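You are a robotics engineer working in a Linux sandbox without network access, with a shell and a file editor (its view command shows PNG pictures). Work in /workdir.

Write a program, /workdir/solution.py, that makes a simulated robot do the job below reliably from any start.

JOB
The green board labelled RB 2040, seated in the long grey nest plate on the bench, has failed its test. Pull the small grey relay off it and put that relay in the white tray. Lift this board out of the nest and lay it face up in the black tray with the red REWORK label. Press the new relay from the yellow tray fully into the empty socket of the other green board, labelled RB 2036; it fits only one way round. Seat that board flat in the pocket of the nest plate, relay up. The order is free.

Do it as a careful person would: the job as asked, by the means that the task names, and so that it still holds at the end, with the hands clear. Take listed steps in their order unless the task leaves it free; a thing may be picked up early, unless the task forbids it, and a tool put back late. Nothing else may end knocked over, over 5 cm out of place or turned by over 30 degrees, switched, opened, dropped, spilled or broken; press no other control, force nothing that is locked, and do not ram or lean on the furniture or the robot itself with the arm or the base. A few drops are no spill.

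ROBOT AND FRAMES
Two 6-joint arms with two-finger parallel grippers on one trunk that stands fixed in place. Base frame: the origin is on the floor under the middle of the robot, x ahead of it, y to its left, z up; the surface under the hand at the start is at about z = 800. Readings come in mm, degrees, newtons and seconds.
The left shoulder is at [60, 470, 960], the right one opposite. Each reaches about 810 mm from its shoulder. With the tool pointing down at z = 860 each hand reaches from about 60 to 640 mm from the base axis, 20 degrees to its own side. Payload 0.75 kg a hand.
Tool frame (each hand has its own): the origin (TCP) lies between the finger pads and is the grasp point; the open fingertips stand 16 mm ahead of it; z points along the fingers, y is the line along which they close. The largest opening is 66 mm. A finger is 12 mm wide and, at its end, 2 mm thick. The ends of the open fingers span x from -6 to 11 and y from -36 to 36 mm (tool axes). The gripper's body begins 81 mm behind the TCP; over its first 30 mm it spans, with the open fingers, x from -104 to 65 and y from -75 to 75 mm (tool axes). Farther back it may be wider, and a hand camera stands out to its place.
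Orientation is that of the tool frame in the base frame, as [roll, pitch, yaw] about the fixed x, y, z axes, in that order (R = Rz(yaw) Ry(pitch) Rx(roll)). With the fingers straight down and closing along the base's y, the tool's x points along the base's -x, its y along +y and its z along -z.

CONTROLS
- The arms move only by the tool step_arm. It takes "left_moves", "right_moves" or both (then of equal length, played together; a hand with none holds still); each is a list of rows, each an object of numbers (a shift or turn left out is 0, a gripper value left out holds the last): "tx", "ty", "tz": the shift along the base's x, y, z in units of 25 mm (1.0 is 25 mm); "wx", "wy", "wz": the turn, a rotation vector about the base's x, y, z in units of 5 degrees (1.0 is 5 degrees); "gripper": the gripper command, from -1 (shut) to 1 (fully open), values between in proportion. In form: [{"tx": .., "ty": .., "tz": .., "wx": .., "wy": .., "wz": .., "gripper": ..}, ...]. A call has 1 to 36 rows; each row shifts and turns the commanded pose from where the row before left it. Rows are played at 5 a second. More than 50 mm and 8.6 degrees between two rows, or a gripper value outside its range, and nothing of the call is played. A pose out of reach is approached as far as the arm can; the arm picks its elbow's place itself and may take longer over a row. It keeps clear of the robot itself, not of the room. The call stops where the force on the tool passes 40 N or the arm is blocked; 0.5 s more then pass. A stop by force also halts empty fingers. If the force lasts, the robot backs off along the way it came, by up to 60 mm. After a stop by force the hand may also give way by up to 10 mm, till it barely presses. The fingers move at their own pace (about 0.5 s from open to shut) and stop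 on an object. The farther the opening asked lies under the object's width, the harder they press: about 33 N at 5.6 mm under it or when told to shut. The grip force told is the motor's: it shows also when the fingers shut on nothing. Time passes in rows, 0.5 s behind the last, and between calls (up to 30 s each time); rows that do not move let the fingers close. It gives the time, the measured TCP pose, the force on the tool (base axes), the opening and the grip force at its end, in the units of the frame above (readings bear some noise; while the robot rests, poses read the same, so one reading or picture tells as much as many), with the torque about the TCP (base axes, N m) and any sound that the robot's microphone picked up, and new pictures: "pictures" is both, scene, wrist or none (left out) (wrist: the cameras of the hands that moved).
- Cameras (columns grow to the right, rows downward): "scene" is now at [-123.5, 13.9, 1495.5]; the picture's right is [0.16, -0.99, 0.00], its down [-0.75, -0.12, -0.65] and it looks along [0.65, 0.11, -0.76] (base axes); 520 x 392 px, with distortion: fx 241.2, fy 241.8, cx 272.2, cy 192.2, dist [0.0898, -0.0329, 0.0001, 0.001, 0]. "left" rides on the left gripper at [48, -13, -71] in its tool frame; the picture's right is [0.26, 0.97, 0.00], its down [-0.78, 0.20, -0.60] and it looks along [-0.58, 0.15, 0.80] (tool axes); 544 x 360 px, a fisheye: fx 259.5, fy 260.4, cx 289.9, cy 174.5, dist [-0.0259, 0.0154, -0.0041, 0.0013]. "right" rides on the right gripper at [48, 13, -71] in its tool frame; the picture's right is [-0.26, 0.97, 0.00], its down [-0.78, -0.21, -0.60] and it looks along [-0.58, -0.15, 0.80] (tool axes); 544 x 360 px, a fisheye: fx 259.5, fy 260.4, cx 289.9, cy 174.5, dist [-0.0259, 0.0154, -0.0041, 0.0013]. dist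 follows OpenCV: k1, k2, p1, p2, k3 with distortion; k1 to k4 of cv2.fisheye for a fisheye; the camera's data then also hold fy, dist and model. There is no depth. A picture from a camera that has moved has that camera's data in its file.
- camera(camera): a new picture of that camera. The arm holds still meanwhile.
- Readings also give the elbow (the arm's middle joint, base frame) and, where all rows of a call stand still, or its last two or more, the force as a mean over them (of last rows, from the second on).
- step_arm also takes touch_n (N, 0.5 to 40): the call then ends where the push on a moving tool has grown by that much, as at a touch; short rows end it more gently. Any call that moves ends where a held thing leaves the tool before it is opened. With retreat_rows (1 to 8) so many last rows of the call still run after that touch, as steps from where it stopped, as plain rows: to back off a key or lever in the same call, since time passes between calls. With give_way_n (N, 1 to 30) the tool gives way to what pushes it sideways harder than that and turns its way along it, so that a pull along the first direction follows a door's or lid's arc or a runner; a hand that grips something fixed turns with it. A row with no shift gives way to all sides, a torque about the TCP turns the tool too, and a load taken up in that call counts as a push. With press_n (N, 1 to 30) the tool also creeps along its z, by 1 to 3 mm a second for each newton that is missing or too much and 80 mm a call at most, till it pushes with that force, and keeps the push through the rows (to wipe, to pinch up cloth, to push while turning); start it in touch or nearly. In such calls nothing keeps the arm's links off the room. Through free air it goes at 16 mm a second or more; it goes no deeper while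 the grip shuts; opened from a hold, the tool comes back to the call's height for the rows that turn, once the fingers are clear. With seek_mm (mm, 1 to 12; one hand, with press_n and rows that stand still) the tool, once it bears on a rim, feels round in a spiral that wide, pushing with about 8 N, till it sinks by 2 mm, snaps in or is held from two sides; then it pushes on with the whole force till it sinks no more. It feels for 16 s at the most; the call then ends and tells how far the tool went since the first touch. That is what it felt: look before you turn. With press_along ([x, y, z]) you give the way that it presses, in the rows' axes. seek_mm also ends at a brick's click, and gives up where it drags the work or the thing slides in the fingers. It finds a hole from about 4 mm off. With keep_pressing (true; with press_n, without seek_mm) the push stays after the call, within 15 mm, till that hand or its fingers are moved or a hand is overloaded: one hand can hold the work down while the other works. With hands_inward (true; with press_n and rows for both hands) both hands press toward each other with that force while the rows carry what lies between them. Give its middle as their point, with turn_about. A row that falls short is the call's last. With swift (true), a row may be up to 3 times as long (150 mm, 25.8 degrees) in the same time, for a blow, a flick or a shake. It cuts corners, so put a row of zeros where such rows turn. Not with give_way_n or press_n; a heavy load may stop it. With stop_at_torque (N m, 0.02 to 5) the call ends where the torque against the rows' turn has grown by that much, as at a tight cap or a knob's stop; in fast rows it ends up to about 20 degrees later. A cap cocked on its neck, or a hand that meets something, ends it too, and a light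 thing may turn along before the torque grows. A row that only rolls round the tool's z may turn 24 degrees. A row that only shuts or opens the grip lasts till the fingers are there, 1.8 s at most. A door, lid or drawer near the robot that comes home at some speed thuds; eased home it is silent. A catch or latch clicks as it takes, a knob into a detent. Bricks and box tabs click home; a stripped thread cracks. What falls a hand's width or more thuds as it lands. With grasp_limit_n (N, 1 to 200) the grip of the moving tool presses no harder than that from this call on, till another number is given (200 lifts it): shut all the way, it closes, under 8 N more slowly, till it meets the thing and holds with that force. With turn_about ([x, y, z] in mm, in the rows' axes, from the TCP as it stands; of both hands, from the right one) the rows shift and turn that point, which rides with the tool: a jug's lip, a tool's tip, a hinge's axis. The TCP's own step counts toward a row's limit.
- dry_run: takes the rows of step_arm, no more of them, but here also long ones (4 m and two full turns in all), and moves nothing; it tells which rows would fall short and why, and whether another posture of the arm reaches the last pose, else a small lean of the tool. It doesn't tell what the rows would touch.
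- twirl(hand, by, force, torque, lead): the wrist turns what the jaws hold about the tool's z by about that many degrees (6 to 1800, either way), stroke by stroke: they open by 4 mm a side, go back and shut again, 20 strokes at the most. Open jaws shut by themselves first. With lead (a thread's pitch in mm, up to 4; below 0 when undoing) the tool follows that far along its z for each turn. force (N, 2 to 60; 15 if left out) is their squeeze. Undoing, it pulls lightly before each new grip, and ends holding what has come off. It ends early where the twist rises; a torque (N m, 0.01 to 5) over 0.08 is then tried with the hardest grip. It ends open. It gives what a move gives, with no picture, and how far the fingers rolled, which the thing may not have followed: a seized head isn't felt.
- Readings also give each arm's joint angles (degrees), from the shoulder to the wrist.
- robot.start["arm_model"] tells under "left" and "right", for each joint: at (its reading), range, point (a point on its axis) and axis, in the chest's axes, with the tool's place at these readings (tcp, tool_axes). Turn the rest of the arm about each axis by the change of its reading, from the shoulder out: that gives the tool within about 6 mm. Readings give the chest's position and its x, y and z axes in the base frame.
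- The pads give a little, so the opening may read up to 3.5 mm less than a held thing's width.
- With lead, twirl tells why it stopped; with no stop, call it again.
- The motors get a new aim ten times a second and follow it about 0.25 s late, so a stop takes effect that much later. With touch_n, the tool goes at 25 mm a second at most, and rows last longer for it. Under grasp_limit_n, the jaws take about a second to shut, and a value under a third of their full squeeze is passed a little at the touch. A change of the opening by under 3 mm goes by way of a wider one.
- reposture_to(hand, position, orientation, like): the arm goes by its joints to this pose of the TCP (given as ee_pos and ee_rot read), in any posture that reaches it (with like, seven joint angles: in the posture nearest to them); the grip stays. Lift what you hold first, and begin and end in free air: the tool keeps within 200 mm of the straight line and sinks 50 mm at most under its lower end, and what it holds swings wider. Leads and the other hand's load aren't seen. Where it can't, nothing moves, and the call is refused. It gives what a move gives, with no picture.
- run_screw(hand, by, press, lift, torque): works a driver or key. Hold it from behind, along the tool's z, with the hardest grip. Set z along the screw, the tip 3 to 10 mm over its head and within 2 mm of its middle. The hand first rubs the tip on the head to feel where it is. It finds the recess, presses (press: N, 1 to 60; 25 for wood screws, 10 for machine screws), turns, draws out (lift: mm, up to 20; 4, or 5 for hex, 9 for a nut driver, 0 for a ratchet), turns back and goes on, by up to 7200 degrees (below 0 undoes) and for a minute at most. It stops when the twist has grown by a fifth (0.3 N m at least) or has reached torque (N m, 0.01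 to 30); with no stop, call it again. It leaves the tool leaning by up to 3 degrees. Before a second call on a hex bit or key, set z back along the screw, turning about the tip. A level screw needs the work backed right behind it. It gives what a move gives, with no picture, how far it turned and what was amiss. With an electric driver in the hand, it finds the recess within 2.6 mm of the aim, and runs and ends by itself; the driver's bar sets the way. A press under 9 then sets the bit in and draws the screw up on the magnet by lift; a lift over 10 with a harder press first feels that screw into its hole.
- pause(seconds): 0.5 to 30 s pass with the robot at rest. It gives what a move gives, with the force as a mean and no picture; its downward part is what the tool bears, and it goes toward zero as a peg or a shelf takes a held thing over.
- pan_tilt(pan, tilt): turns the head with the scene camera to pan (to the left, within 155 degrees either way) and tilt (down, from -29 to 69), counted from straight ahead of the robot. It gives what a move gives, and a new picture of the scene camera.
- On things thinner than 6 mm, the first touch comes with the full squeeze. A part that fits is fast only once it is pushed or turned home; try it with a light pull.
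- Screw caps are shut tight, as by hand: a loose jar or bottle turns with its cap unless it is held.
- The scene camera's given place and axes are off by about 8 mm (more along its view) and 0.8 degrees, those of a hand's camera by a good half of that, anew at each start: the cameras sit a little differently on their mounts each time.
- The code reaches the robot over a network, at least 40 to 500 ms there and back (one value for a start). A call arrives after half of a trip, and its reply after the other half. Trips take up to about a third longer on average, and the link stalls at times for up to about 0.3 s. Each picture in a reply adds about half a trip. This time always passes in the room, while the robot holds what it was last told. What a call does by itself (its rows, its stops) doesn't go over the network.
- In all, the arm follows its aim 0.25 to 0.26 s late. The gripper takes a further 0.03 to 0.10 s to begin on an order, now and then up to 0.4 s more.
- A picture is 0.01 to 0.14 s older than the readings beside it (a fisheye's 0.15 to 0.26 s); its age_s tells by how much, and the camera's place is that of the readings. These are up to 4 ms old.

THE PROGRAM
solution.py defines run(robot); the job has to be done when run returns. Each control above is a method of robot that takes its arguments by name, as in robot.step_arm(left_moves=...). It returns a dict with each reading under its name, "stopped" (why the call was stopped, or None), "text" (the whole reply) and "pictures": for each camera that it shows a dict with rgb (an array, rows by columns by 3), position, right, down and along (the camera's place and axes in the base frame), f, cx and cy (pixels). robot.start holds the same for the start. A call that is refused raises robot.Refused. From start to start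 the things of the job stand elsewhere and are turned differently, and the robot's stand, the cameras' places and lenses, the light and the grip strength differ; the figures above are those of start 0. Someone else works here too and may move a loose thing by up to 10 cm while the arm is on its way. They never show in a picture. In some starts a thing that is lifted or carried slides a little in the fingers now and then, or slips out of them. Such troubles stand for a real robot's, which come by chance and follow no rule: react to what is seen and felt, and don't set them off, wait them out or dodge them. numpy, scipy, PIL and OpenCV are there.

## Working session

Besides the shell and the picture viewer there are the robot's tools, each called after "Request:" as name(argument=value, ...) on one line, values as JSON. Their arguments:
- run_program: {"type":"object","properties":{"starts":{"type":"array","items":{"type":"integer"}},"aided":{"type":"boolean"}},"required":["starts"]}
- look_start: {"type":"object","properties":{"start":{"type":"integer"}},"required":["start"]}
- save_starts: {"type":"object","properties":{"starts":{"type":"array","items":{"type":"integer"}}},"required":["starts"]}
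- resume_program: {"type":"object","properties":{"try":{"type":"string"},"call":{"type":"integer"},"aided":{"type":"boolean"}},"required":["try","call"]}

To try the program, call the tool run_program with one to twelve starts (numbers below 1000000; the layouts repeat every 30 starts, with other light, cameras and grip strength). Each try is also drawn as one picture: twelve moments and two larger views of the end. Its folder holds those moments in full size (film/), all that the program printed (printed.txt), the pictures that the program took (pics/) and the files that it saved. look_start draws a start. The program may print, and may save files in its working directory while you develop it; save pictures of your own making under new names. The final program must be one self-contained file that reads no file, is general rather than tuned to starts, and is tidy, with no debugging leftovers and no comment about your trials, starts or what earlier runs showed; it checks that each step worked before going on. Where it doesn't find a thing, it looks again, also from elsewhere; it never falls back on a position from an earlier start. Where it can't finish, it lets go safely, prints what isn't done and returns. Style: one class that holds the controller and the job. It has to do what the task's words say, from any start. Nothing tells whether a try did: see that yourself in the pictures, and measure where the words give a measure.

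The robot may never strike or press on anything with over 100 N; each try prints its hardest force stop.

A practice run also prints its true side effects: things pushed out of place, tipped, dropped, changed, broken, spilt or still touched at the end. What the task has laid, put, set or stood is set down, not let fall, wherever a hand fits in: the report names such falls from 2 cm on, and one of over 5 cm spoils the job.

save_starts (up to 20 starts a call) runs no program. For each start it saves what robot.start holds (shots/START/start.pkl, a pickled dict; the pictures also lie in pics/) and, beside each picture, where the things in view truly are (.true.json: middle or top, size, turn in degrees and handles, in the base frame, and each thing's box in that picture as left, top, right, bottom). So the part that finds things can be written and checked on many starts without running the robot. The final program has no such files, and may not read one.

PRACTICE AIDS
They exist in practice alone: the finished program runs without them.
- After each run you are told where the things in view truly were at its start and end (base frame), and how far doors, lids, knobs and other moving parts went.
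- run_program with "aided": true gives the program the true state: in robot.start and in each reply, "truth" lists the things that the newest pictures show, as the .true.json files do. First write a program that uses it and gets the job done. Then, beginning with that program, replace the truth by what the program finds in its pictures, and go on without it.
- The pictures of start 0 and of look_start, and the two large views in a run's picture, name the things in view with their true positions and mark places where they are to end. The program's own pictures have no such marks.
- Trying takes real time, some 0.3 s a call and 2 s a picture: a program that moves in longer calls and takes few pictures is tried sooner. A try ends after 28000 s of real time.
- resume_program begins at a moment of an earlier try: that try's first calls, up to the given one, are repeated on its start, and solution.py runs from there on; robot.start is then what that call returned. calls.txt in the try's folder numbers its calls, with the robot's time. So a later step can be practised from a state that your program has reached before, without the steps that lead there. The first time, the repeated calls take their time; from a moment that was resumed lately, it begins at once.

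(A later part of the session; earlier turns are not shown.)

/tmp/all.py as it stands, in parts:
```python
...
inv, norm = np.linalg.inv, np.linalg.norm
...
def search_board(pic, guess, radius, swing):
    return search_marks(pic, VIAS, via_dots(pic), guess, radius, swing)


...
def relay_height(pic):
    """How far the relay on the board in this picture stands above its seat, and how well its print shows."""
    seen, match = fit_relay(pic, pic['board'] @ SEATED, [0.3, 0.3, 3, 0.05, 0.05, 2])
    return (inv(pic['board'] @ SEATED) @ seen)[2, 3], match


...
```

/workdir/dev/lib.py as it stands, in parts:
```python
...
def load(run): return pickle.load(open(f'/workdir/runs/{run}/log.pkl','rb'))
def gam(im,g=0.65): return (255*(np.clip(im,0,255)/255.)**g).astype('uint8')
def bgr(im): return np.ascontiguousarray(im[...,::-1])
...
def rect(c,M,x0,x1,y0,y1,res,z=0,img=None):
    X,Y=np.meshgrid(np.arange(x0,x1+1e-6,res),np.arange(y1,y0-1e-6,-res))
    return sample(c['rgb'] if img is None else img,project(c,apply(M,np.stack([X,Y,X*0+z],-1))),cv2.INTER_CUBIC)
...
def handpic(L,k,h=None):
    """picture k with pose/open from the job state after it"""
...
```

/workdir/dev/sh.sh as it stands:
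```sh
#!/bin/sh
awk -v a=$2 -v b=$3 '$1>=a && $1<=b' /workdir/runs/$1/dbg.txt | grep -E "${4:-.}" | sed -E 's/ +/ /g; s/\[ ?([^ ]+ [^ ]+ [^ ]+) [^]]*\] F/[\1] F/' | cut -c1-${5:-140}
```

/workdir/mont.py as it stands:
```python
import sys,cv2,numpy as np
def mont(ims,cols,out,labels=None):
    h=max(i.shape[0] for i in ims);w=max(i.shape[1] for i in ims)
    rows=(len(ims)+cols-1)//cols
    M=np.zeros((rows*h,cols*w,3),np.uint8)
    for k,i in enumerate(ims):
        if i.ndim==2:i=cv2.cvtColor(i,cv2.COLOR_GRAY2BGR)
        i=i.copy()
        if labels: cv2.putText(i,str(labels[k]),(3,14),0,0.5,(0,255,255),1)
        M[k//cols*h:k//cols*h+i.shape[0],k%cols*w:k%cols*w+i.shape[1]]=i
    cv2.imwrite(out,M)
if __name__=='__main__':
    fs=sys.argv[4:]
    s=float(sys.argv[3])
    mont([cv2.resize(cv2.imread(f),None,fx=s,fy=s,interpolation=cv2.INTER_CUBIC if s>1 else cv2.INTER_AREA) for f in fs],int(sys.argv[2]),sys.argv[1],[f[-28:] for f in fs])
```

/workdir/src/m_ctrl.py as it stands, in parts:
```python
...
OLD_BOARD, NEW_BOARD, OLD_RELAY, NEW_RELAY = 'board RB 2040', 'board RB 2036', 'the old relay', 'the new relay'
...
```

Request:
run_program(starts=[84,86,90,91,92,93,94,95,96,97,99,101], aided=true)

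```text
start 84: the program ran to its end; ended at 428 s after 162 calls; force stops 0; side effects: none; picture: runs/033_start84/film.png
truly, at the start (base frame, mm): relay board middle [550.0, 152.0, 816.0], turned 90.0 degrees; plug-in relay middle [546.0, 170.0, 820.0], turned 90.0 degrees; weighing tray middle [370.0, 152.0, 817.0], turned 90.0 degrees; rework tray top [380.0, -68.0, 804.0], turned 90.0 degrees; empty-socket board middle [330.0, 355.0, 806.0], turned 109.0 degrees; grey nest pocket top [550.0, 152.0, 809.0], turned 90.0 degrees; rework tray middle [380.0, -68.0, 811.0], turned 90.0 degrees; nest plate middle [550.0, 122.0, 812.0], turned 90.0 degrees; plug-in relay middle [495.0, 407.0, 810.0], turned 90.0 degrees; relay tray middle [480.0, 432.0, 809.0], turned 90.0 degrees; start button middle [605.0, 447.0, 860.0], slid to -0.0 (shut 0.0, open 4.0)
truly, at the end (base frame, mm): relay board middle [375.0, -21.0, 810.0], turned 91.0 degrees; plug-in relay middle [376.0, 129.0, 810.0], turned 90.0 degrees; weighing tray middle [370.0, 152.0, 817.0], turned 90.0 degrees; rework tray top [380.0, -68.0, 804.0], turned 90.0 degrees; empty-socket board middle [552.0, 150.0, 816.0], turned 90.0 degrees; grey nest pocket top [550.0, 151.0, 809.0], turned 90.0 degrees; relay tray middle [480.0, 432.0, 809.0], turned 90.0 degrees; lid valve lever middle [602.0, -545.0, 896.0], turned to -25.0 degrees (shut -25.0, open 25.0); reset button middle [605.0, 505.0, 860.0], slid to -0.0 (shut 0.0, open 4.0); mode dial middle [630.0, 580.0, 864.0], turned to 0.0 degrees (shut 0.0, open 120.0); emergency stop button middle [670.0, 455.0, 878.0], slid to 0.0 (shut 0.0, open 8.0)
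truly, parts that move: start button slides from 0 (shut) to 4 (open) mm: -0 at the start, -0 to -0 on the way, -0 at the end; reset button slides from 0 (shut) to 4 (open) mm: -0 at the start, -0 to -0 on the way, -0 at the end; mode dial turns from 0 (shut) to 120 (open) degrees: 0 at the start, 0 to 0 on the way, 0 at the end; emergency stop button slides from 0 (shut) to 8 (open) mm: 0 at the start, 0 to 0 on the way, 0 at the end; lid valve lever turns from -25 (shut) to 25 (open) degrees: -25 at the start, -25 to -25 on the way, -25 at the end; outer clamp bar turns from 0 (shut) to 88 (open) degrees: 0 at the start, 0 to 0 on the way, 0 at the end; outer toggle clamp turns from 0 (shut) to 58 (open) degrees: -0 at the start, -0 to -0 on the way, -0 at the end; acrylic lid turns from 0 (shut) to 80 (open) degrees: -0 at the start, -0 to -0 on the way, -0 at the end
Done: putting the old relay in the white tray
Done: laying board RB 2040 in the black tray
Done: pressing the new relay into board RB 2036
Done: seating board RB 2036 in the nest

start 86: the program ran to its end; ended at 512 s after 184 calls; force stops 0; side effects: none; picture: runs/033_start86/film.png
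truly, at the start (base frame, mm): relay board middle [550.0, 85.0, 816.0], turned 90.0 degrees; plug-in relay middle [546.0, 103.0, 820.0], turned 90.0 degrees; weighing tray middle [357.0, 92.0, 817.0], turned 170.0 degrees; rework tray top [345.0, -175.0, 804.0], turned -89.0 degrees; empty-socket board middle [325.0, 306.0, 806.0], turned 111.0 degrees; grey nest pocket top [550.0, 85.0, 809.0], turned 90.0 degrees; rework tray middle [345.0, -175.0, 811.0], turned -89.0 degrees; relay tray middle [480.0, 365.0, 809.0], turned 90.0 degrees; plug-in relay middle [495.0, 340.0, 810.0], turned 90.0 degrees; start button middle [605.0, 447.0, 860.0], slid to -0.0 (shut 0.0, open 4.0); reset button middle [605.0, 505.0, 860.0], slid to -0.0 (shut 0.0, open 4.0); nest plate middle [550.0, 55.0, 812.0], turned 90.0 degrees; emergency stop button middle [670.0, 455.0, 878.0], slid to 0.0 (shut 0.0, open 8.0); mode dial middle [630.0, 580.0, 864.0], turned to 0.0 degrees (shut 0.0, open 120.0)
truly, at the end (base frame, mm): relay board middle [326.0, -215.0, 810.0], turned 95.0 degrees; plug-in relay middle [344.0, 79.0, 810.0], turned 77.0 degrees; weighing tray middle [357.0, 92.0, 817.0], turned 169.0 degrees; rework tray top [345.0, -175.0, 804.0], turned -89.0 degrees; empty-socket board middle [550.0, 84.0, 816.0], turned 90.0 degrees; grey nest pocket top [549.0, 85.0, 809.0], turned 90.0 degrees; relay tray middle [480.0, 365.0, 809.0], turned 90.0 degrees; rework tray middle [345.0, -175.0, 811.0], turned -89.0 degrees; lid valve lever middle [602.0, -545.0, 896.0], turned to -25.0 degrees (shut -25.0, open 25.0); start button middle [605.0, 447.0, 860.0], slid to -0.0 (shut 0.0, open 4.0); reset button middle [605.0, 505.0, 860.0], slid to -0.0 (shut 0.0, open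 4.0); mode dial middle [630.0, 580.0, 864.0], turned to 0.0 degrees (shut 0.0, open 120.0); emergency stop button middle [670.0, 455.0, 878.0], slid to 0.0 (shut 0.0, open 8.0); tester power switch middle [630.0, 648.0, 864.0], turned to 60.0 degrees (shut 0.0, open 60.0)
truly, parts that move: start button slides from 0 (shut) to 4 (open) mm: -0 at the start, -0 to -0 on the way, -0 at the end; reset button slides from 0 (shut) to 4 (open) mm: -0 at the start, -0 to -0 on the way, -0 at the end; emergency stop button slides from 0 (shut) to 8 (open) mm: 0 at the start, 0 to 0 on the way, 0 at the end; mode dial turns from 0 (shut) to 120 (open) degrees: 0 at the start, 0 to 0 on the way, 0 at the end; lid valve lever turns from -25 (shut) to 25 (open) degrees: -25 at the start, -25 to -25 on the way, -25 at the end; acrylic lid turns from 0 (shut) to 80 (open) degrees: -0 at the start, -0 to -0 on the way, -0 at the end; outer toggle clamp turns from 0 (shut) to 58 (open) degrees: -0 at the start, -0 to -0 on the way, -0 at the end; outer clamp bar turns from 0 (shut) to 88 (open) degrees: 0 at the start, 0 to 0 on the way, 0 at the end
Done: putting the old relay in the white tray
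Done: laying board RB 2040 in the black tray
Done: pressing the new relay into board RB 2036
Done: seating board RB 2036 in the nest

start 90: the program ran to its end; ended at 585 s after 188 calls; force stops 0; side effects: none; picture: runs/033_start90/film.png
truly, at the start (base frame, mm): relay board middle [500.0, 112.0, 816.0], turned 90.0 degrees; plug-in relay middle [496.0, 130.0, 820.0], turned 90.0 degrees; weighing tray middle [301.0, 156.0, 817.0], turned -101.0 degrees; rework tray top [297.0, -110.0, 804.0], turned -88.0 degrees; empty-socket board middle [289.0, 305.0, 806.0], turned 90.0 degrees; grey nest pocket top [500.0, 112.0, 809.0], turned 90.0 degrees; lid valve lever middle [552.0, -445.0, 896.0], turned to -25.0 degrees (shut -25.0, open 25.0); relay tray middle [430.0, 392.0, 809.0], turned 90.0 degrees; plug-in relay middle [445.0, 367.0, 810.0], turned 90.0 degrees; start button middle [555.0, 547.0, 860.0], slid to -0.0 (shut 0.0, open 4.0); reset button middle [555.0, 605.0, 860.0], slid to -0.0 (shut 0.0, open 4.0); emergency stop button middle [620.0, 555.0, 878.0], slid to 0.0 (shut 0.0, open 8.0); mode dial middle [580.0, 680.0, 864.0], turned to 0.0 degrees (shut 0.0, open 120.0); tester power switch middle [580.0, 748.0, 864.0], turned to 60.0 degrees (shut 0.0, open 60.0); tool drawer middle [408.0, -410.0, 617.0], slid to 0.0 (shut 0.0, open 380.0)
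truly, at the end (base frame, mm): relay board middle [273.0, -83.0, 810.0], turned -82.0 degrees; plug-in relay middle [298.0, 164.0, 810.0], turned -98.0 degrees; weighing tray middle [301.0, 156.0, 817.0], turned -101.0 degrees; rework tray top [297.0, -110.0, 804.0], turned -88.0 degrees; empty-socket board middle [501.0, 112.0, 816.0], turned 90.0 degrees; grey nest pocket top [500.0, 112.0, 809.0], turned 90.0 degrees; relay tray middle [430.0, 392.0, 809.0], turned 90.0 degrees; lid valve lever middle [552.0, -445.0, 896.0], turned to -25.0 degrees (shut -25.0, open 25.0); start button middle [555.0, 547.0, 860.0], slid to -0.0 (shut 0.0, open 4.0); reset button middle [555.0, 605.0, 860.0], slid to -0.0 (shut 0.0, open 4.0); emergency stop button middle [620.0, 555.0, 878.0], slid to 0.0 (shut 0.0, open 8.0); rework tray middle [297.0, -110.0, 811.0], turned -88.0 degrees; mode dial middle [580.0, 680.0, 864.0], turned to 0.0 degrees (shut 0.0, open 120.0); tool drawer middle [408.0, -410.0, 617.0], slid to 0.0 (shut 0.0, open 380.0); plug-in relay middle [497.0, 130.0, 820.0], turned 90.0 degrees
truly, parts that move: lid valve lever turns from -25 (shut) to 25 (open) degrees: -25 at the start, -25 to -25 on the way, -25 at the end; start button slides from 0 (shut) to 4 (open) mm: -0 at the start, -0 to -0 on the way, -0 at the end; reset button slides from 0 (shut) to 4 (open) mm: -0 at the start, -0 to -0 on the way, -0 at the end; emergency stop button slides from 0 (shut) to 8 (open) mm: 0 at the start, 0 to 0 on the way, 0 at the end; mode dial turns from 0 (shut) to 120 (open) degrees: 0 at the start, 0 to 0 on the way, 0 at the end; tester power switch turns from 0 (shut) to 60 (open) degrees: 60 at the start, 60 to 60 on the way, 60 at the end; tool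 drawer slides from 0 (shut) to 380 (open) mm: 0 at the start, 0 to 0 on the way, 0 at the end; acrylic lid turns from 0 (shut) to 80 (open) degrees: -0 at the start, -0 to -0 on the way, -0 at the end
Done: putting the old relay in the white tray
Done: laying board RB 2040 in the black tray
Done: pressing the new relay into board RB 2036
Done: seating board RB 2036 in the nest

start 91: the program ran to its end; ended at 430 s after 160 calls; force stops 0; side effects: none; picture: runs/033_start91/film.png
truly, at the start (base frame, mm): relay board middle [548.0, 60.0, 816.0], turned 90.0 degrees; plug-in relay middle [544.0, 78.0, 820.0], turned 90.0 degrees; weighing tray middle [362.0, 81.0, 817.0], turned 95.0 degrees; rework tray top [352.0, -192.0, 804.0], turned 84.0 degrees; empty-socket board middle [341.0, 270.0, 806.0], turned 53.0 degrees; grey nest pocket top [548.0, 60.0, 809.0], turned 90.0 degrees; plug-in relay middle [493.0, 315.0, 810.0], turned 90.0 degrees; relay tray middle [478.0, 340.0, 809.0], turned 90.0 degrees; rework tray middle [352.0, -192.0, 811.0], turned 84.0 degrees; nest plate middle [548.0, 30.0, 812.0], turned 90.0 degrees; start button middle [555.0, 547.0, 860.0], slid to -0.0 (shut 0.0, open 4.0); emergency stop button middle [620.0, 555.0, 878.0], slid to 0.0 (shut 0.0, open 8.0)
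truly, at the end (base frame, mm): relay board middle [345.0, -148.0, 810.0], turned 87.0 degrees; plug-in relay middle [361.0, 78.0, 810.0], turned 96.0 degrees; weighing tray middle [362.0, 81.0, 817.0], turned 95.0 degrees; rework tray top [352.0, -192.0, 804.0], turned 84.0 degrees; empty-socket board middle [547.0, 59.0, 816.0], turned 90.0 degrees; grey nest pocket top [548.0, 60.0, 809.0], turned 90.0 degrees; lid valve lever middle [552.0, -445.0, 896.0], turned to -25.0 degrees (shut -25.0, open 25.0); relay tray middle [478.0, 340.0, 809.0], turned 90.0 degrees; start button middle [555.0, 547.0, 860.0], slid to -0.0 (shut 0.0, open 4.0); rework tray middle [352.0, -192.0, 811.0], turned 84.0 degrees; reset button middle [555.0, 605.0, 860.0], slid to -0.0 (shut 0.0, open 4.0); emergency stop button middle [620.0, 555.0, 878.0], slid to 0.0 (shut 0.0, open 8.0); mode dial middle [580.0, 680.0, 864.0], turned to 0.0 degrees (shut 0.0, open 120.0); tool drawer middle [408.0, -410.0, 617.0], slid to 0.0 (shut 0.0, open 380.0)
truly, parts that move: start button slides from 0 (shut) to 4 (open) mm: -0 at the start, -0 to -0 on the way, -0 at the end; emergency stop button slides from 0 (shut) to 8 (open) mm: 0 at the start, 0 to 0 on the way, 0 at the end; reset button slides from 0 (shut) to 4 (open) mm: -0 at the start, -0 to -0 on the way, -0 at the end; mode dial turns from 0 (shut) to 120 (open) degrees: 0 at the start, 0 to 0 on the way, 0 at the end; lid valve lever turns from -25 (shut) to 25 (open) degrees: -25 at the start, -25 to -25 on the way, -25 at the end; tool drawer slides from 0 (shut) to 380 (open) mm: 0 at the start, 0 to 0 on the way, 0 at the end; acrylic lid turns from 0 (shut) to 80 (open) degrees: -0 at the start, -0 to -0 on the way, -0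 at the end; outer clamp bar turns from 0 (shut) to 88 (open) degrees: 0 at the start, 0 to 0 on the way, 0 at the end
Done: putting the old relay in the white tray
Done: laying board RB 2040 in the black tray
Done: pressing the new relay into board RB 2036
Done: seating board RB 2036 in the nest

start 92: the program ran to its end; ended at 613 s after 223 calls; force stops 0; side effects: none; picture: runs/033_start92/film.png
truly, at the start (base frame, mm): relay board middle [550.0, 181.0, 816.0], turned 90.0 degrees; plug-in relay middle [546.0, 199.0, 820.0], turned 90.0 degrees; weighing tray middle [370.0, 181.0, 817.0], turned 90.0 degrees; rework tray top [380.0, -39.0, 804.0], turned 90.0 degrees; empty-socket board middle [315.0, 413.0, 806.0], turned -101.0 degrees; grey nest pocket top [550.0, 181.0, 809.0], turned 90.0 degrees; rework tray middle [380.0, -39.0, 811.0], turned 90.0 degrees; nest plate middle [550.0, 151.0, 812.0], turned 90.0 degrees; plug-in relay middle [495.0, 436.0, 810.0], turned 90.0 degrees; relay tray middle [480.0, 461.0, 809.0], turned 90.0 degrees
truly, at the end (base frame, mm): relay board middle [381.0, 11.0, 810.0], turned 90.0 degrees; plug-in relay middle [377.0, 160.0, 810.0], turned 90.0 degrees; weighing tray middle [370.0, 181.0, 817.0], turned 90.0 degrees; rework tray top [380.0, -39.0, 804.0], turned 90.0 degrees; empty-socket board middle [550.0, 181.0, 816.0], turned 90.0 degrees; grey nest pocket top [550.0, 181.0, 809.0], turned 90.0 degrees; relay tray middle [480.0, 461.0, 809.0], turned 90.0 degrees; lid valve lever middle [602.0, -445.0, 896.0], turned to -25.0 degrees (shut -25.0, open 25.0); start button middle [605.0, 547.0, 860.0], slid to -0.0 (shut 0.0, open 4.0); reset button middle [605.0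, 605.0, 860.0], slid to -0.0 (shut 0.0, open 4.0); plug-in relay middle [546.0, 199.0, 820.0], turned 90.0 degrees; tool drawer middle [458.0, -410.0, 617.0], slid to 0.0 (shut 0.0, open 380.0)
truly, parts that move: start button slides from 0 (shut) to 4 (open) mm: -0 at the start, -0 to -0 on the way, -0 at the end; reset button slides from 0 (shut) to 4 (open) mm: -0 at the start, -0 to -0 on the way, -0 at the end; lid valve lever turns from -25 (shut) to 25 (open) degrees: -25 at the start, -25 to -25 on the way, -25 at the end; acrylic lid turns from 0 (shut) to 80 (open) degrees: -0 at the start, -0 to -0 on the way, -0 at the end; outer clamp bar turns from 0 (shut) to 88 (open) degrees: 0 at the start, 0 to 0 on the way, 0 at the end; emergency stop button slides from 0 (shut) to 8 (open) mm: 0 at the start, 0 to 0 on the way, 0 at the end; outer toggle clamp turns from 0 (shut) to 58 (open) degrees: -0 at the start, -0 to -0 on the way, -0 at the end; mode dial turns from 0 (shut) to 120 (open) degrees: 0 at the start, 0 to 0 on the way, 0 at the end
Trouble: things on the bench have been moved
Trouble: board RB 2040 slipped out of the left hand
Trouble: the old board is not known to be out of the nest
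Trouble: the old board is not known to be out of the nest
Done: putting the old relay in the white tray
Done: laying board RB 2040 in the black tray
Done: pressing the new relay into board RB 2036
Done: seating board RB 2036 in the nest

start 93: the program ran to its end; ended at 818 s after 247 calls; force stops 0; side effects: none; picture: runs/033_start93/film.png
truly, at the start (base frame, mm): relay board middle [500.0, 18.0, 816.0], turned 90.0 degrees; plug-in relay middle [496.0, 36.0, 820.0], turned 90.0 degrees; weighing tray middle [320.0, 18.0, 817.0], turned 90.0 degrees; rework tray top [330.0, -202.0, 804.0], turned 90.0 degrees; empty-socket board middle [305.0, 180.0, 806.0], turned -113.0 degrees; grey nest pocket top [500.0, 18.0, 809.0], turned 90.0 degrees; rework tray middle [330.0, -202.0, 811.0], turned 90.0 degrees; plug-in relay middle [445.0, 273.0, 810.0], turned 90.0 degrees; nest plate middle [500.0, -12.0, 812.0], turned 90.0 degrees; relay tray middle [430.0, 298.0, 809.0], turned 90.0 degrees; start button middle [555.0, 447.0, 860.0], slid to -0.0 (shut 0.0, open 4.0)
truly, at the end (base frame, mm): relay board middle [335.0, -176.0, 810.0], turned 86.0 degrees; plug-in relay middle [321.0, 17.0, 810.0], turned 88.0 degrees; weighing tray middle [320.0, 18.0, 817.0], turned 90.0 degrees; rework tray top [329.0, -201.0, 804.0], turned 90.0 degrees; empty-socket board middle [501.0, 19.0, 816.0], turned 90.0 degrees; grey nest pocket top [500.0, 18.0, 809.0], turned 90.0 degrees; relay tray middle [430.0, 298.0, 809.0], turned 90.0 degrees; rework tray middle [329.0, -201.0, 811.0], turned 90.0 degrees; start button middle [555.0, 447.0, 860.0], slid to -0.0 (shut 0.0, open 4.0); lid valve lever middle [552.0, -545.0, 896.0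], turned to -25.0 degrees (shut -25.0, open 25.0); reset button middle [555.0, 505.0, 860.0], slid to -0.0 (shut 0.0, open 4.0); mode dial middle [580.0, 580.0, 864.0], turned to 0.0 degrees (shut 0.0, open 120.0); emergency stop button middle [620.0, 455.0, 878.0], slid to 0.0 (shut 0.0, open 8.0); tester power switch middle [580.0, 648.0, 864.0], turned to 60.0 degrees (shut 0.0, open 60.0); tool drawer middle [408.0, -510.0, 617.0], slid to 0.0 (shut 0.0, open 380.0)
truly, parts that move: start button slides from 0 (shut) to 4 (open) mm: -0 at the start, -0 to -0 on the way, -0 at the end; reset button slides from 0 (shut) to 4 (open) mm: -0 at the start, -0 to -0 on the way, -0 at the end; mode dial turns from 0 (shut) to 120 (open) degrees: 0 at the start, 0 to 0 on the way, 0 at the end; emergency stop button slides from 0 (shut) to 8 (open) mm: 0 at the start, 0 to 0 on the way, 0 at the end; tester power switch turns from 0 (shut) to 60 (open) degrees: 60 at the start, 60 to 60 on the way, 60 at the end; lid valve lever turns from -25 (shut) to 25 (open) degrees: -25 at the start, -25 to -25 on the way, -25 at the end; tool drawer slides from 0 (shut) to 380 (open) mm: 0 at the start, 0 to 0 on the way, 0 at the end; acrylic lid turns from 0 (shut) to 80 (open) degrees: -0 at the start, -0 to -0 on the way, -0 at the end
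Trouble: the old board came up with its relay
Trouble: board RB 2040 is no longer where it was
Trouble: board RB 2040 is no longer where it was
Trouble: board RB 2040 is no longer where it was
Done: putting the old relay in the white tray
Done: laying board RB 2040 in the black tray
Done: pressing the new relay into board RB 2036
Done: seating board RB 2036 in the nest

start 94: the program ran to its end; ended at 560 s after 178 calls; force stops 0; side effects: none; picture: runs/033_start94/film.png
truly, at the start (base frame, mm): relay board middle [500.0, 193.0, 816.0], turned 90.0 degrees; plug-in relay middle [496.0, 211.0, 820.0], turned 90.0 degrees; weighing tray middle [294.0, 241.0, 817.0], turned -126.0 degrees; rework tray top [330.0, -27.0, 804.0], turned 90.0 degrees; empty-socket board middle [290.0, 445.0, 806.0], turned 7.0 degrees; grey nest pocket top [500.0, 193.0, 809.0], turned 90.0 degrees; rework tray middle [330.0, -27.0, 811.0], turned 90.0 degrees; nest plate middle [500.0, 163.0, 812.0], turned 90.0 degrees; plug-in relay middle [445.0, 448.0, 810.0], turned 90.0 degrees; relay tray middle [430.0, 473.0, 809.0], turned 90.0 degrees; start button middle [555.0, 497.0, 860.0], slid to -0.0 (shut 0.0, open 4.0); reset button middle [555.0, 555.0, 860.0], slid to -0.0 (shut 0.0, open 4.0); emergency stop button middle [620.0, 505.0, 878.0], slid to 0.0 (shut 0.0, open 8.0); mode dial middle [580.0, 630.0, 864.0], turned to 0.0 degrees (shut 0.0, open 120.0)
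truly, at the end (base frame, mm): relay board middle [331.0, 3.0, 810.0], turned -89.0 degrees; plug-in relay middle [315.0, 241.0, 810.0], turned -93.0 degrees; weighing tray middle [294.0, 241.0, 817.0], turned -126.0 degrees; rework tray top [330.0, -27.0, 804.0], turned 90.0 degrees; empty-socket board middle [501.0, 193.0, 816.0], turned 90.0 degrees; grey nest pocket top [500.0, 193.0, 809.0], turned 90.0 degrees; relay tray middle [430.0, 473.0, 809.0], turned 90.0 degrees; lid valve lever middle [552.0, -495.0, 896.0], turned to -25.0 degrees (shut -25.0, open 25.0); start button middle [555.0, 497.0, 860.0], slid to -0.0 (shut 0.0, open 4.0); plug-in relay middle [497.0, 211.0, 820.0], turned 90.0 degrees; emergency stop button middle [620.0, 505.0, 878.0], slid to 0.0 (shut 0.0, open 8.0); mode dial middle [580.0, 630.0, 864.0], turned to 0.0 degrees (shut 0.0, open 120.0); tool drawer middle [408.0, -460.0, 617.0], slid to 0.0 (shut 0.0, open 380.0); nest plate middle [500.0, 163.0, 812.0], turned 90.0 degrees; tester power switch middle [580.0, 698.0, 864.0], turned to 60.0 degrees (shut 0.0, open 60.0)
truly, parts that move: start button slides from 0 (shut) to 4 (open) mm: -0 at the start, -0 to -0 on the way, -0 at the end; reset button slides from 0 (shut) to 4 (open) mm: -0 at the start, -0 to -0 on the way, -0 at the end; emergency stop button slides from 0 (shut) to 8 (open) mm: 0 at the start, 0 to 0 on the way, 0 at the end; mode dial turns from 0 (shut) to 120 (open) degrees: 0 at the start, 0 to 0 on the way, 0 at the end; tester power switch turns from 0 (shut) to 60 (open) degrees: 60 at the start, 60 to 60 on the way, 60 at the end; lid valve lever turns from -25 (shut) to 25 (open) degrees: -25 at the start, -25 to -25 on the way, -25 at the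 end; tool drawer slides from 0 (shut) to 380 (open) mm: 0 at the start, 0 to 0 on the way, 0 at the end; outer clamp bar turns from 0 (shut) to 88 (open) degrees: 0 at the start, 0 to 0 on the way, 0 at the end
Trouble: board RB 2036 slipped out of the left hand
Done: putting the old relay in the white tray
Done: laying board RB 2040 in the black tray
Done: pressing the new relay into board RB 2036
Done: seating board RB 2036 in the nest

start 95: the program ran to its end; ended at 493 s after 186 calls; force stops 0; side effects: none; picture: runs/033_start95/film.png
truly, at the start (base frame, mm): relay board middle [551.0, 10.0, 816.0], turned 90.0 degrees; plug-in relay middle [547.0, 28.0, 820.0], turned 90.0 degrees; weighing tray middle [371.0, 10.0, 817.0], turned 90.0 degrees; rework tray top [381.0, -210.0, 804.0], turned 90.0 degrees; empty-socket board middle [286.0, 159.0, 806.0], turned 114.0 degrees; grey nest pocket top [551.0, 10.0, 809.0], turned 90.0 degrees; rework tray middle [381.0, -210.0, 811.0], turned 90.0 degrees; plug-in relay middle [496.0, 265.0, 810.0], turned 90.0 degrees; relay tray middle [481.0, 290.0, 809.0], turned 90.0 degrees; nest plate middle [551.0, -20.0, 812.0], turned 90.0 degrees
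truly, at the end (base frame, mm): relay board middle [383.0, -183.0, 810.0], turned 90.0 degrees; plug-in relay middle [361.0, -1.0, 810.0], turned 89.0 degrees; weighing tray middle [371.0, 10.0, 817.0], turned 90.0 degrees; rework tray top [381.0, -210.0, 804.0], turned 90.0 degrees; empty-socket board middle [552.0, 9.0, 816.0], turned 90.0 degrees; grey nest pocket top [552.0, 10.0, 809.0], turned 90.0 degrees; lid valve lever middle [552.0, -495.0, 896.0], turned to -25.0 degrees (shut -25.0, open 25.0); start button middle [555.0, 497.0, 860.0], slid to -0.0 (shut 0.0, open 4.0); rework tray middle [381.0, -210.0, 811.0], turned 90.0 degrees; relay tray middle [481.0, 290.0, 809.0], turned 90.0 degrees; reset button middle [555.0, 555.0, 860.0], slid to -0.0 (shut 0.0, open 4.0); emergency stop button middle [620.0, 505.0, 878.0], slid to 0.0 (shut 0.0, open 8.0); mode dial middle [580.0, 630.0, 864.0], turned to 0.0 degrees (shut 0.0, open 120.0); tester power switch middle [580.0, 698.0, 864.0], turned to 60.0 degrees (shut 0.0, open 60.0); tool drawer middle [408.0, -460.0, 617.0], slid to 0.0 (shut 0.0, open 380.0)
truly, parts that move: start button slides from 0 (shut) to 4 (open) mm: -0 at the start, -0 to -0 on the way, -0 at the end; reset button slides from 0 (shut) to 4 (open) mm: -0 at the start, -0 to -0 on the way, -0 at the end; emergency stop button slides from 0 (shut) to 8 (open) mm: 0 at the start, 0 to 0 on the way, 0 at the end; mode dial turns from 0 (shut) to 120 (open) degrees: 0 at the start, 0 to 0 on the way, 0 at the end; tester power switch turns from 0 (shut) to 60 (open) degrees: 60 at the start, 60 to 60 on the way, 60 at the end; lid valve lever turns from -25 (shut) to 25 (open) degrees: -25 at the start, -25 to -25 on the way,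 -25 at the end; tool drawer slides from 0 (shut) to 380 (open) mm: 0 at the start, 0 to 0 on the way, 0 at the end; acrylic lid turns from 0 (shut) to 80 (open) degrees: -0 at the start, -0 to -0 on the way, -0 at the end
Trouble: the board in the nest shows no relay
Done: putting the old relay in the white tray
Done: laying board RB 2040 in the black tray
Done: pressing the new relay into board RB 2036
Done: seating board RB 2036 in the nest

start 96: the program ran to its end; ended at 504 s after 183 calls; force stops 0; side effects: none; picture: runs/033_start96/film.png
truly, at the start (base frame, mm): relay board middle [500.0, 177.0, 816.0], turned 90.0 degrees; plug-in relay middle [496.0, 195.0, 820.0], turned 90.0 degrees; weighing tray middle [288.0, 184.0, 817.0], turned -4.0 degrees; rework tray top [330.0, -43.0, 804.0], turned 90.0 degrees; empty-socket board middle [293.0, 373.0, 806.0], turned 16.0 degrees; grey nest pocket top [500.0, 177.0, 809.0], turned 90.0 degrees; rework tray middle [330.0, -43.0, 811.0], turned 90.0 degrees; nest plate middle [500.0, 147.0, 812.0], turned 90.0 degrees; plug-in relay middle [445.0, 432.0, 810.0], turned 90.0 degrees; relay tray middle [430.0, 457.0, 809.0], turned 90.0 degrees; start button middle [555.0, 547.0, 860.0], slid to -0.0 (shut 0.0, open 4.0); reset button middle [555.0, 605.0, 860.0], slid to -0.0 (shut 0.0, open 4.0); emergency stop button middle [620.0, 555.0, 878.0], slid to 0.0 (shut 0.0, open 8.0)
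truly, at the end (base frame, mm): relay board middle [324.0, -20.0, 810.0], turned -89.0 degrees; plug-in relay middle [289.0, 164.0, 810.0], turned -108.0 degrees; weighing tray middle [288.0, 184.0, 817.0], turned -4.0 degrees; rework tray top [330.0, -43.0, 804.0], turned 90.0 degrees; empty-socket board middle [502.0, 176.0, 816.0], turned 90.0 degrees; grey nest pocket top [501.0, 177.0, 809.0], turned 90.0 degrees; relay tray middle [430.0, 457.0, 809.0], turned 90.0 degrees; lid valve lever middle [552.0, -445.0, 896.0], turned to -25.0 degrees (shut -25.0, open 25.0); start button middle [555.0, 547.0, 860.0], slid to -0.0 (shut 0.0, open 4.0); reset button middle [555.0, 605.0, 860.0], slid to -0.0 (shut 0.0, open 4.0); plug-in relay middle [498.0, 194.0, 820.0], turned 90.0 degrees; emergency stop button middle [620.0, 555.0, 878.0], slid to 0.0 (shut 0.0, open 8.0); mode dial middle [580.0, 680.0, 864.0], turned to 0.0 degrees (shut 0.0, open 120.0); tool drawer middle [408.0, -410.0, 617.0], slid to 0.0 (shut 0.0, open 380.0); nest plate middle [501.0, 147.0, 812.0], turned 90.0 degrees
truly, parts that move: start button slides from 0 (shut) to 4 (open) mm: -0 at the start, -0 to -0 on the way, -0 at the end; reset button slides from 0 (shut) to 4 (open) mm: -0 at the start, -0 to -0 on the way, -0 at the end; emergency stop button slides from 0 (shut) to 8 (open) mm: 0 at the start, 0 to 0 on the way, 0 at the end; mode dial turns from 0 (shut) to 120 (open) degrees: 0 at the start, 0 to 0 on the way, 0 at the end; lid valve lever turns from -25 (shut) to 25 (open) degrees: -25 at the start, -25 to -25 on the way, -25 at the end; tool drawer slides from 0 (shut) to 380 (open) mm: 0 at the start, 0 to 0 on the way, 0 at the end; acrylic lid turns from 0 (shut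) to 80 (open) degrees: -0 at the start, -0 to -0 on the way, -0 at the end; outer clamp bar turns from 0 (shut) to 88 (open) degrees: 0 at the start, 0 to 0 on the way, 0 at the end
Trouble: board RB 2036 slipped out of the left hand
Done: putting the old relay in the white tray
Done: laying board RB 2040 in the black tray
Done: pressing the new relay into board RB 2036
Done: seating board RB 2036 in the nest

start 97: the program ran to its end; ended at 437 s after 161 calls; force stops 0; side effects: none; picture: runs/033_start97/film.png
truly, at the start (base frame, mm): relay board middle [500.0, 184.0, 816.0], turned 90.0 degrees; plug-in relay middle [496.0, 202.0, 820.0], turned 90.0 degrees; weighing tray middle [322.0, 228.0, 817.0], turned 88.0 degrees; rework tray top [308.0, -109.0, 804.0], turned -92.0 degrees; empty-socket board middle [286.0, 398.0, 806.0], turned -78.0 degrees; grey nest pocket top [500.0, 184.0, 809.0], turned 90.0 degrees; lid valve lever middle [552.0, -495.0, 896.0], turned to -25.0 degrees (shut -25.0, open 25.0); plug-in relay middle [445.0, 439.0, 810.0], turned 90.0 degrees; relay tray middle [430.0, 464.0, 809.0], turned 90.0 degrees; start button middle [555.0, 497.0, 860.0], slid to -0.0 (shut 0.0, open 4.0); reset button middle [555.0, 555.0, 860.0], slid to -0.0 (shut 0.0, open 4.0); nest plate middle [500.0, 154.0, 812.0], turned 90.0 degrees; emergency stop button middle [620.0, 505.0, 878.0], slid to 0.0 (shut 0.0, open 8.0); tool drawer middle [408.0, -460.0, 617.0], slid to 0.0 (shut 0.0, open 380.0); rework tray middle [308.0, -109.0, 811.0], turned -92.0 degrees
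truly, at the end (base frame, mm): relay board middle [306.0, -70.0, 810.0], turned 87.0 degrees; plug-in relay middle [333.0, 219.0, 810.0], turned 87.0 degrees; weighing tray middle [322.0, 228.0, 817.0], turned 88.0 degrees; rework tray top [308.0, -109.0, 804.0], turned -92.0 degrees; empty-socket board middle [499.0, 184.0, 816.0], turned 90.0 degrees; grey nest pocket top [497.0, 185.0, 809.0], turned 90.0 degrees; relay tray middle [430.0, 464.0, 809.0], turned 90.0 degrees; lid valve lever middle [552.0, -495.0, 896.0], turned to -25.0 degrees (shut -25.0, open 25.0); start button middle [555.0, 497.0, 860.0], slid to -0.0 (shut 0.0, open 4.0); reset button middle [555.0, 555.0, 860.0], slid to -0.0 (shut 0.0, open 4.0); emergency stop button middle [620.0, 505.0, 878.0], slid to 0.0 (shut 0.0, open 8.0); mode dial middle [580.0, 630.0, 864.0], turned to 0.0 degrees (shut 0.0, open 120.0); plug-in relay middle [495.0, 202.0, 820.0], turned 90.0 degrees; rework tray middle [308.0, -109.0, 811.0], turned -92.0 degrees; tool drawer middle [408.0, -460.0, 617.0], slid to 0.0 (shut 0.0, open 380.0); tester power switch middle [580.0, 698.0, 864.0], turned to 60.0 degrees (shut 0.0, open 60.0)
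truly, parts that move: lid valve lever turns from -25 (shut) to 25 (open) degrees: -25 at the start, -25 to -25 on the way, -25 at the end; start button slides from 0 (shut) to 4 (open) mm: -0 at the start, -0 to -0 on the way, -0 at the end; reset button slides from 0 (shut) to 4 (open) mm: -0 at the start, -0 to -0 on the way, -0 at the end; emergency stop button slides from 0 (shut) to 8 (open) mm: 0 at the start, 0 to 0 on the way, 0 at the end; tool drawer slides from 0 (shut) to 380 (open) mm: 0 at the start, 0 to 0 on the way, 0 at the end; mode dial turns from 0 (shut) to 120 (open) degrees: 0 at the start, 0 to 0 on the way, 0 at the end; outer clamp bar turns from 0 (shut) to 88 (open) degrees: 0 at the start, 0 to 0 on the way, 0 at the end; acrylic lid turns from 0 (shut) to 80 (open) degrees: -0 at the start, -0 to -0 on the way, -0 at the end
Done: putting the old relay in the white tray
Done: laying board RB 2040 in the black tray
Done: pressing the new relay into board RB 2036
Done: seating board RB 2036 in the nest

start 99: the program ran to its end; ended at 468 s after 164 calls; force stops 0; side effects: none; picture: runs/033_start99/film.png
truly, at the start (base frame, mm): relay board middle [455.0, 10.0, 816.0], turned 90.0 degrees; plug-in relay middle [451.0, 28.0, 820.0], turned 90.0 degrees; weighing tray middle [275.0, 10.0, 817.0], turned 90.0 degrees; rework tray top [285.0, -210.0, 804.0], turned 90.0 degrees; empty-socket board middle [276.0, 165.0, 806.0], turned 178.0 degrees; grey nest pocket top [455.0, 10.0, 809.0], turned 90.0 degrees; rework tray middle [285.0, -210.0, 811.0], turned 90.0 degrees; nest plate middle [455.0, -20.0, 812.0], turned 90.0 degrees; plug-in relay middle [400.0, 265.0, 810.0], turned 90.0 degrees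; relay tray middle [385.0, 290.0, 809.0], turned 90.0 degrees
truly, at the end (base frame, mm): relay board middle [282.0, -204.0, 810.0], turned 90.0 degrees; plug-in relay middle [277.0, 6.0, 810.0], turned 105.0 degrees; weighing tray middle [275.0, 10.0, 817.0], turned 90.0 degrees; rework tray top [285.0, -210.0, 804.0], turned 90.0 degrees; empty-socket board middle [454.0, 11.0, 816.0], turned 90.0 degrees; grey nest pocket top [455.0, 10.0, 809.0], turned 90.0 degrees; relay tray middle [385.0, 290.0, 809.0], turned 90.0 degrees; rework tray middle [285.0, -210.0, 811.0], turned 90.0 degrees; lid valve lever middle [552.0, -495.0, 896.0], turned to -25.0 degrees (shut -25.0, open 25.0); start button middle [555.0, 497.0, 860.0], slid to -0.0 (shut 0.0, open 4.0); reset button middle [555.0, 555.0, 860.0], slid to -0.0 (shut 0.0, open 4.0); emergency stop button middle [620.0, 505.0, 878.0], slid to 0.0 (shut 0.0, open 8.0); mode dial middle [580.0, 630.0, 864.0], turned to 0.0 degrees (shut 0.0, open 120.0); tool drawer middle [408.0, -460.0, 617.0], slid to 0.0 (shut 0.0, open 380.0); tester power switch middle [580.0, 698.0, 864.0], turned to 60.0 degrees (shut 0.0, open 60.0)
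truly, parts that move: start button slides from 0 (shut) to 4 (open) mm: -0 at the start, -0 to -0 on the way, -0 at the end; reset button slides from 0 (shut) to 4 (open) mm: -0 at the start, -0 to -0 on the way, -0 at the end; emergency stop button slides from 0 (shut) to 8 (open) mm: 0 at the start, 0 to 0 on the way, 0 at the end; mode dial turns from 0 (shut) to 120 (open) degrees: 0 at the start, 0 to 0 on the way, 0 at the end; tester power switch turns from 0 (shut) to 60 (open) degrees: 60 at the start, 60 to 60 on the way, 60 at the end; lid valve lever turns from -25 (shut) to 25 (open) degrees: -25 at the start, -25 to -25 on the way, -25 at the end; tool drawer slides from 0 (shut) to 380 (open) mm: 0 at the start, 0 to 0 on the way, 0 at the end; acrylic lid turns from 0 (shut) to 80 (open) degrees: -0 at the start, -0 to -0 on the way, -0 at the end
Done: putting the old relay in the white tray
Done: laying board RB 2040 in the black tray
Done: pressing the new relay into board RB 2036
Done: seating board RB 2036 in the nest

start 101: the program ran to its end; ended at 525 s after 189 calls; force stops 0; side effects: none; picture: runs/033_start101/film.png
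truly, at the start (base frame, mm): relay board middle [500.0, -128.0, 816.0], turned 90.0 degrees; plug-in relay middle [496.0, -110.0, 820.0], turned 90.0 degrees; weighing tray middle [283.0, -71.0, 817.0], turned 91.0 degrees; rework tray top [330.0, -348.0, 804.0], turned 90.0 degrees; empty-socket board middle [273.0, 79.0, 806.0], turned 45.0 degrees; grey nest pocket top [500.0, -128.0, 809.0], turned 90.0 degrees; plug-in relay middle [445.0, 127.0, 810.0], turned 90.0 degrees; relay tray middle [430.0, 152.0, 809.0], turned 90.0 degrees; rework tray middle [330.0, -348.0, 811.0], turned 90.0 degrees; nest plate middle [500.0, -158.0, 812.0], turned 90.0 degrees; lid valve lever middle [552.0, -495.0, 896.0], turned to -25.0 degrees (shut -25.0, open 25.0)
truly, at the end (base frame, mm): relay board middle [340.0, -347.0, 810.0], turned -90.0 degrees; plug-in relay middle [296.0, -73.0, 810.0], turned -165.0 degrees; weighing tray middle [283.0, -70.0, 817.0], turned 91.0 degrees; rework tray top [330.0, -348.0, 804.0], turned 90.0 degrees; empty-socket board middle [500.0, -128.0, 816.0], turned 90.0 degrees; grey nest pocket top [500.0, -128.0, 809.0], turned 90.0 degrees; rework tray middle [330.0, -348.0, 811.0], turned 90.0 degrees; lid valve lever middle [552.0, -495.0, 896.0], turned to -25.0 degrees (shut -25.0, open 25.0); start button middle [555.0, 497.0, 860.0], slid to -0.0 (shut 0.0, open 4.0); reset button middle [555.0, 555.0, 860.0], slid to -0.0 (shut 0.0, open 4.0); emergency stop button middle [620.0, 505.0, 878.0], slid to 0.0 (shut 0.0, open 8.0); relay tray middle [430.0, 152.0, 809.0], turned 90.0 degrees; tool drawer middle [408.0, -460.0, 617.0], slid to 0.0 (shut 0.0, open 380.0); nest plate middle [500.0, -158.0, 812.0], turned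 90.0 degrees
truly, parts that move: lid valve lever turns from -25 (shut) to 25 (open) degrees: -25 at the start, -25 to -25 on the way, -25 at the end; start button slides from 0 (shut) to 4 (open) mm: -0 at the start, -0 to -0 on the way, -0 at the end; reset button slides from 0 (shut) to 4 (open) mm: -0 at the start, -0 to -0 on the way, -0 at the end; emergency stop button slides from 0 (shut) to 8 (open) mm: 0 at the start, 0 to 0 on the way, 0 at the end; tool drawer slides from 0 (shut) to 380 (open) mm: 0 at the start, 0 to 0 on the way, 0 at the end; acrylic lid turns from 0 (shut) to 80 (open) degrees: -0 at the start, -0 to -0 on the way, -0 at the end; inner clamp bar turns from 0 (shut) to 88 (open) degrees: 0 at the start, 0 to 0 on the way, 0 at the end; outer clamp bar turns from 0 (shut) to 88 (open) degrees: 0 at the start, 0 to 0 on the way, 0 at the end
Done: putting the old relay in the white tray
Done: laying board RB 2040 in the black tray
Done: pressing the new relay into board RB 2036
Done: seating board RB 2036 in the nest
```

```bash
cd /workdir; dev/sh.sh 033_start93 0 135 "TROUBLE|STOP|NOTE|plan_|TRUE OB|pick|set_aside|see .* OB|see_load" 125 | head -75
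```

```text
0 TRUE OB 500 18 816 90 0
7 see left OB -> True (499.9,24.2,795.8 y90.4 t0.0)
9 see left OB -> True (517.7,34.3,804.1 y95.0 t0.0)
11 see left OB -> True (514.0,34.4,800.9 y93.2 t0.0)
13 plan_pull -> (341.9,-167.7,805.6 y90.0 t0.0) right H(18.0,4.0,9.8 y0 p-32 r0) H(41.0,22.0,0.0 y0 p42 r0) 
13 plan_carry OB .. -> left H(18.0,4.0,10.3 y0 p40 r0) (341.9,-167.7,805.6 y90.0 t0.0) True 
15 see left OB -> True (513.3,36.2,799.8 y93.8 t0.9)
17 see left OB -> True (513.6,37.5,799.7 y93.8 t1.1)
19 pick left OB H(18.0,4.0,10.3 y0 p40 r0) -> 11.50
20 TRUE OB 501 20 870 90 1
21 TRUE OB 322 -180 867 86 0
24 see_load left -> (342.6,-168.0,848.4 y89.6 t0.7) H(17.8,3.9,10.1 y0 p40 r-0) 11.50
25 TRUE OB 324 -182 835 87 1
26 TRUE OB 321 -180 821 86 1
28 TRUE OB 320 -179 810 86 0
31 see left OB -> True (340.3,-166.9,791.0 y89.6 t0.3)
37 see right OB -> True (328.5,-183.2,806.7 y88.3 t0.0)
39 see right OB -> True (326.7,-183.2,806.2 y86.4 t0.0)
41 see right OB -> True (325.4,-182.9,806.3 y86.4 t0.0)
43 see right OB -> True (324.9,-182.7,805.5 y85.6 t0.0)
45 see right OB -> True (324.5,-182.3,805.6 y85.4 t0.0)
51 pick right OB H(18.0,4.0,9.8 y0 p-32 r0) -> 11.80
54 see left OB -> False (324.5,-182.3,805.6 y85.4 t0.0)
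55 TRUE OB 322 -178 811 86 0
58 TRUE OB 326 -179 835 86 11
59 see_load right -> (330.9,-182.7,831.0 y85.2 t11.3) H(18.1,4.0,10.7 y-3 p-42 r6) 11.80
59 TROUBLE remove_old_relay the old board came up with its relay
62 TRUE OB 324 -178 835 86 10
64 see_load right -> (328.2,-182.0,832.1 y85.3 t10.3) H(18.1,4.1,10.8 y-2 p-42 r4) 11.60
65 TRUE OB 322 -182 816 86 1
66 TRUE OB 329 -176 810 86 0
66 set_aside right -> 
75 see right OB -> True (335.2,-179.9,805.7 y85.1 t0.0)
77 see right OB -> True (335.3,-179.2,805.6 y85.2 t0.0)
79 see right OB -> True (334.8,-177.9,804.8 y85.2 t0.0)
79 plan_pull -> (334.8,-177.9,804.8 y85.2 t0.0) right H(18.0,4.0,9.8 y180 p32 r0) H(41.0,22.0,0.0 y0 p42 r0) 
82 see left OB -> True (349.0,-164.7,791.2 y88.5 t0.2)
85 see right OB -> True (333.6,-179.4,805.3 y85.2 t0.0)
85 TROUBLE pick board RB 2040 is no longer where it was
95 plan_carry the new relay .. -> left H(0.0,0.0,-5.4 y0 p16 r0) (308.8,171.8,805.2 y-110.3 t0.7) True 
102 pick left the new relay H(0.0,0.0,-5.4 y0 p16 r0) -> 11.70
107 see_load left -> (307.8,172.2,839.6 y-109.7 t0.8) H(-0.3,-0.1,-4.1 y-0 p16 r-0) 11.30
109 see_load left -> (309.1,174.2,823.8 y-110.4 t0.7) H(-0.3,-0.1,-4.2 y-0 p16 r-0) 11.30
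111 NOTE heard snap
112 see_load left -> (307.5,175.1,805.7 y-110.5 t0.8) H(-0.3,-0.1,-4.2 y-0 p16 r-0) 11.30
116 see_load left -> (306.3,174.2,812.2 y-110.6 t1.0) H(-0.3,-0.1,-4.1 y-0 p16 r-0) 11.30
130 plan_carry NB .. -> left H(18.0,4.0,9.2 y0 p24 r0) (514.0,34.4,800.9 y93.2 t0.0) True 
```

```bash
cd /workdir && dev/sh.sh 033_start95 0 30 "TROUBLE|see .* OB|survey|travel" 125; cat dev/t_height3.py; sed -n '/^def relay_height/,/^$/p' src/c_relay.py
```

```text
1 travel left H(250.0,450.0,1000.0 y0 p0 r0) -> [0.6 0.9 2.5] F [ 6 -1 3]
2 travel right H(250.0,-450.0,1000.0 y0 p0 r0) -> [0.4 -1.2 3.9] F [ 4 0 -1]
4 travel left H(250.0,450.0,1000.0 y0 p0 r0) 66.00 -> [-0.2 -0.1 0.6] F [0 1 1]
6 travel left H(522.9,29.2,865.0 y-40 p-28 r0) 66.00 -> [-6.3 -1.4 -9.4] F [-5 5 -2]
7 see left OB -> True (540.5,12.8,799.7 y88.0 t0.0)
8 travel left H(515.8,61.9,865.0 y-60 p-28 r0) 66.00 -> [-0.4 -2.1 2.1] F [10 -8 0]
9 see left OB -> True (536.4,11.7,797.9 y84.1 t0.0)
10 travel left H(489.5,30.4,865.0 y-20 p-28 r-0) 66.00 -> [0.8 1.4 -1.2] F [-9 12 -4]
11 see left OB -> True (546.7,3.4,804.0 y89.8 t0.0)
11 TROUBLE survey the board in the nest shows no relay
12 travel left H(250.0,450.0,1000.0 y0 p0 r0) -> [-0.8 0.8 3.9] F [-1 0 -5]
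14 travel left H(515.8,61.9,865.0 y-60 p-28 r0) 66.00 -> [-0.4 -1.4 -3.9] F [12 -8 1]
15 see left OB -> True (545.1,4.8,800.0 y90.0 t1.4)
16 travel left H(500.8,87.9,865.0 y-60 p-14 r0) 66.00 -> [-1.2 -0.1 -0.5] F [-15 13 -4]
17 see left OB -> True (547.8,6.1,800.1 y90.3 t1.8)
18 travel left H(489.5,30.4,865.0 y-20 p-28 r-0) 66.00 -> [-0.4 -1.5 0.1] F [-3 3 -1]
19 see left OB -> True (546.9,2.8,805.9 y90.6 t0.0)
19 survey -> 
20 travel left H(250.0,450.0,1000.0 y0 p0 r0) -> [-1.4 0.4 2.1] F [ 0 2 -1]
22 travel left H(542.7,20.7,861.7 y91 p48 r0) 28.00 -> [0. -1.5 -2.6] F [2 0 0]
23 see left OB -> True (541.2,3.2,799.6 y90.1 t2.2)
25 see left OB -> True (541.7,3.1,799.1 y90.2 t2.7)
from lib import *
import re
for run in sorted(os.listdir('/workdir/runs')):
    if run[:3] not in sys.argv[1:]:continue
    L=load(run);out={}
    for l in open(f'/workdir/runs/{run}/dbg.txt'):
        m=re.match(r'(\d+) see (left|right) (NB)  -> True',l)
        if m and 'examine' in L[int(m[1])]['stack']:
            k=int(m[1]);c=handpic(L,k,m[2]);st=c.pop('st')
            c['board'],cnt=search_board(c,inv(c['pose'])@st['place'][NEW_BOARD],10,5)
            h,mm=relay_height(c)
            if mm>0.6: out.setdefault('nest' if 'lies_in_pocket' in L[k]['stack'] else 'bench',[]).append('%.2f(%.2f)'%(h,mm))
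    print(run,out)
def relay_height(pic):
    """How far the relay on the board in this picture stands above its seat, and how well its print shows."""
    seen, match = fit_relay(pic, pic['board'] @ SEATED, [0.3, 0.3, 3, 0.05, 0.05, 2])
    return (inv(pic['board'] @ SEATED) @ seen)[2, 3], match
```

```bash
cd /workdir/dev; cat > t_height4.py <<'E'
from lib import *
import re
ims=[]
for run in sorted(os.listdir('/workdir/runs')):
    if run[:3] not in sys.argv[1:]:continue
    L=load(run);out=[]
    for l in open(f'/workdir/runs/{run}/dbg.txt'):
        m=re.match(r'(\d+) see (left|right) (OB)  -> True',l)
        if m and 'survey' in L[int(m[1])]['stack']:
            k=int(m[1]);c=handpic(L,k,m[2]);st=c.pop('st')
            c['board'],cnt=search_board(c,inv(c['pose'])@st['place'][OLD_BOARD],40,20)
            h,mm=relay_height(c);out.append((h,mm,cnt))
            if run.endswith('95'):
                ims.append(cv2.resize(bgr(gam(rect(c,c['board'],-60,60,-45,45,0.3,13.9))),None,fx=1,fy=1))
    if max(abs(o[0]) for o in out)>1 or min(o[1] for o in out)<0.88: print(run,*['%.1f(%.2f,%d)'%o for o in out])
if ims: cv2.imwrite('../view/a.png',np.vstack([np.hstack(ims[:3]),np.hstack(ims[3:6])]))
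E
python t_height4.py 029 031 032 033
```

```text
031_start43 0.0(0.97,32) 0.2(0.84,20) 0.2(0.99,38)
031_start46 0.0(0.98,22) 0.1(0.86,28) 0.1(0.98,21)
031_start49 1.8(0.74,28) 0.0(0.98,27) 0.2(0.97,33)
032_start82 -0.1(0.97,25) 1.2(0.58,26) 0.4(0.97,29)
```

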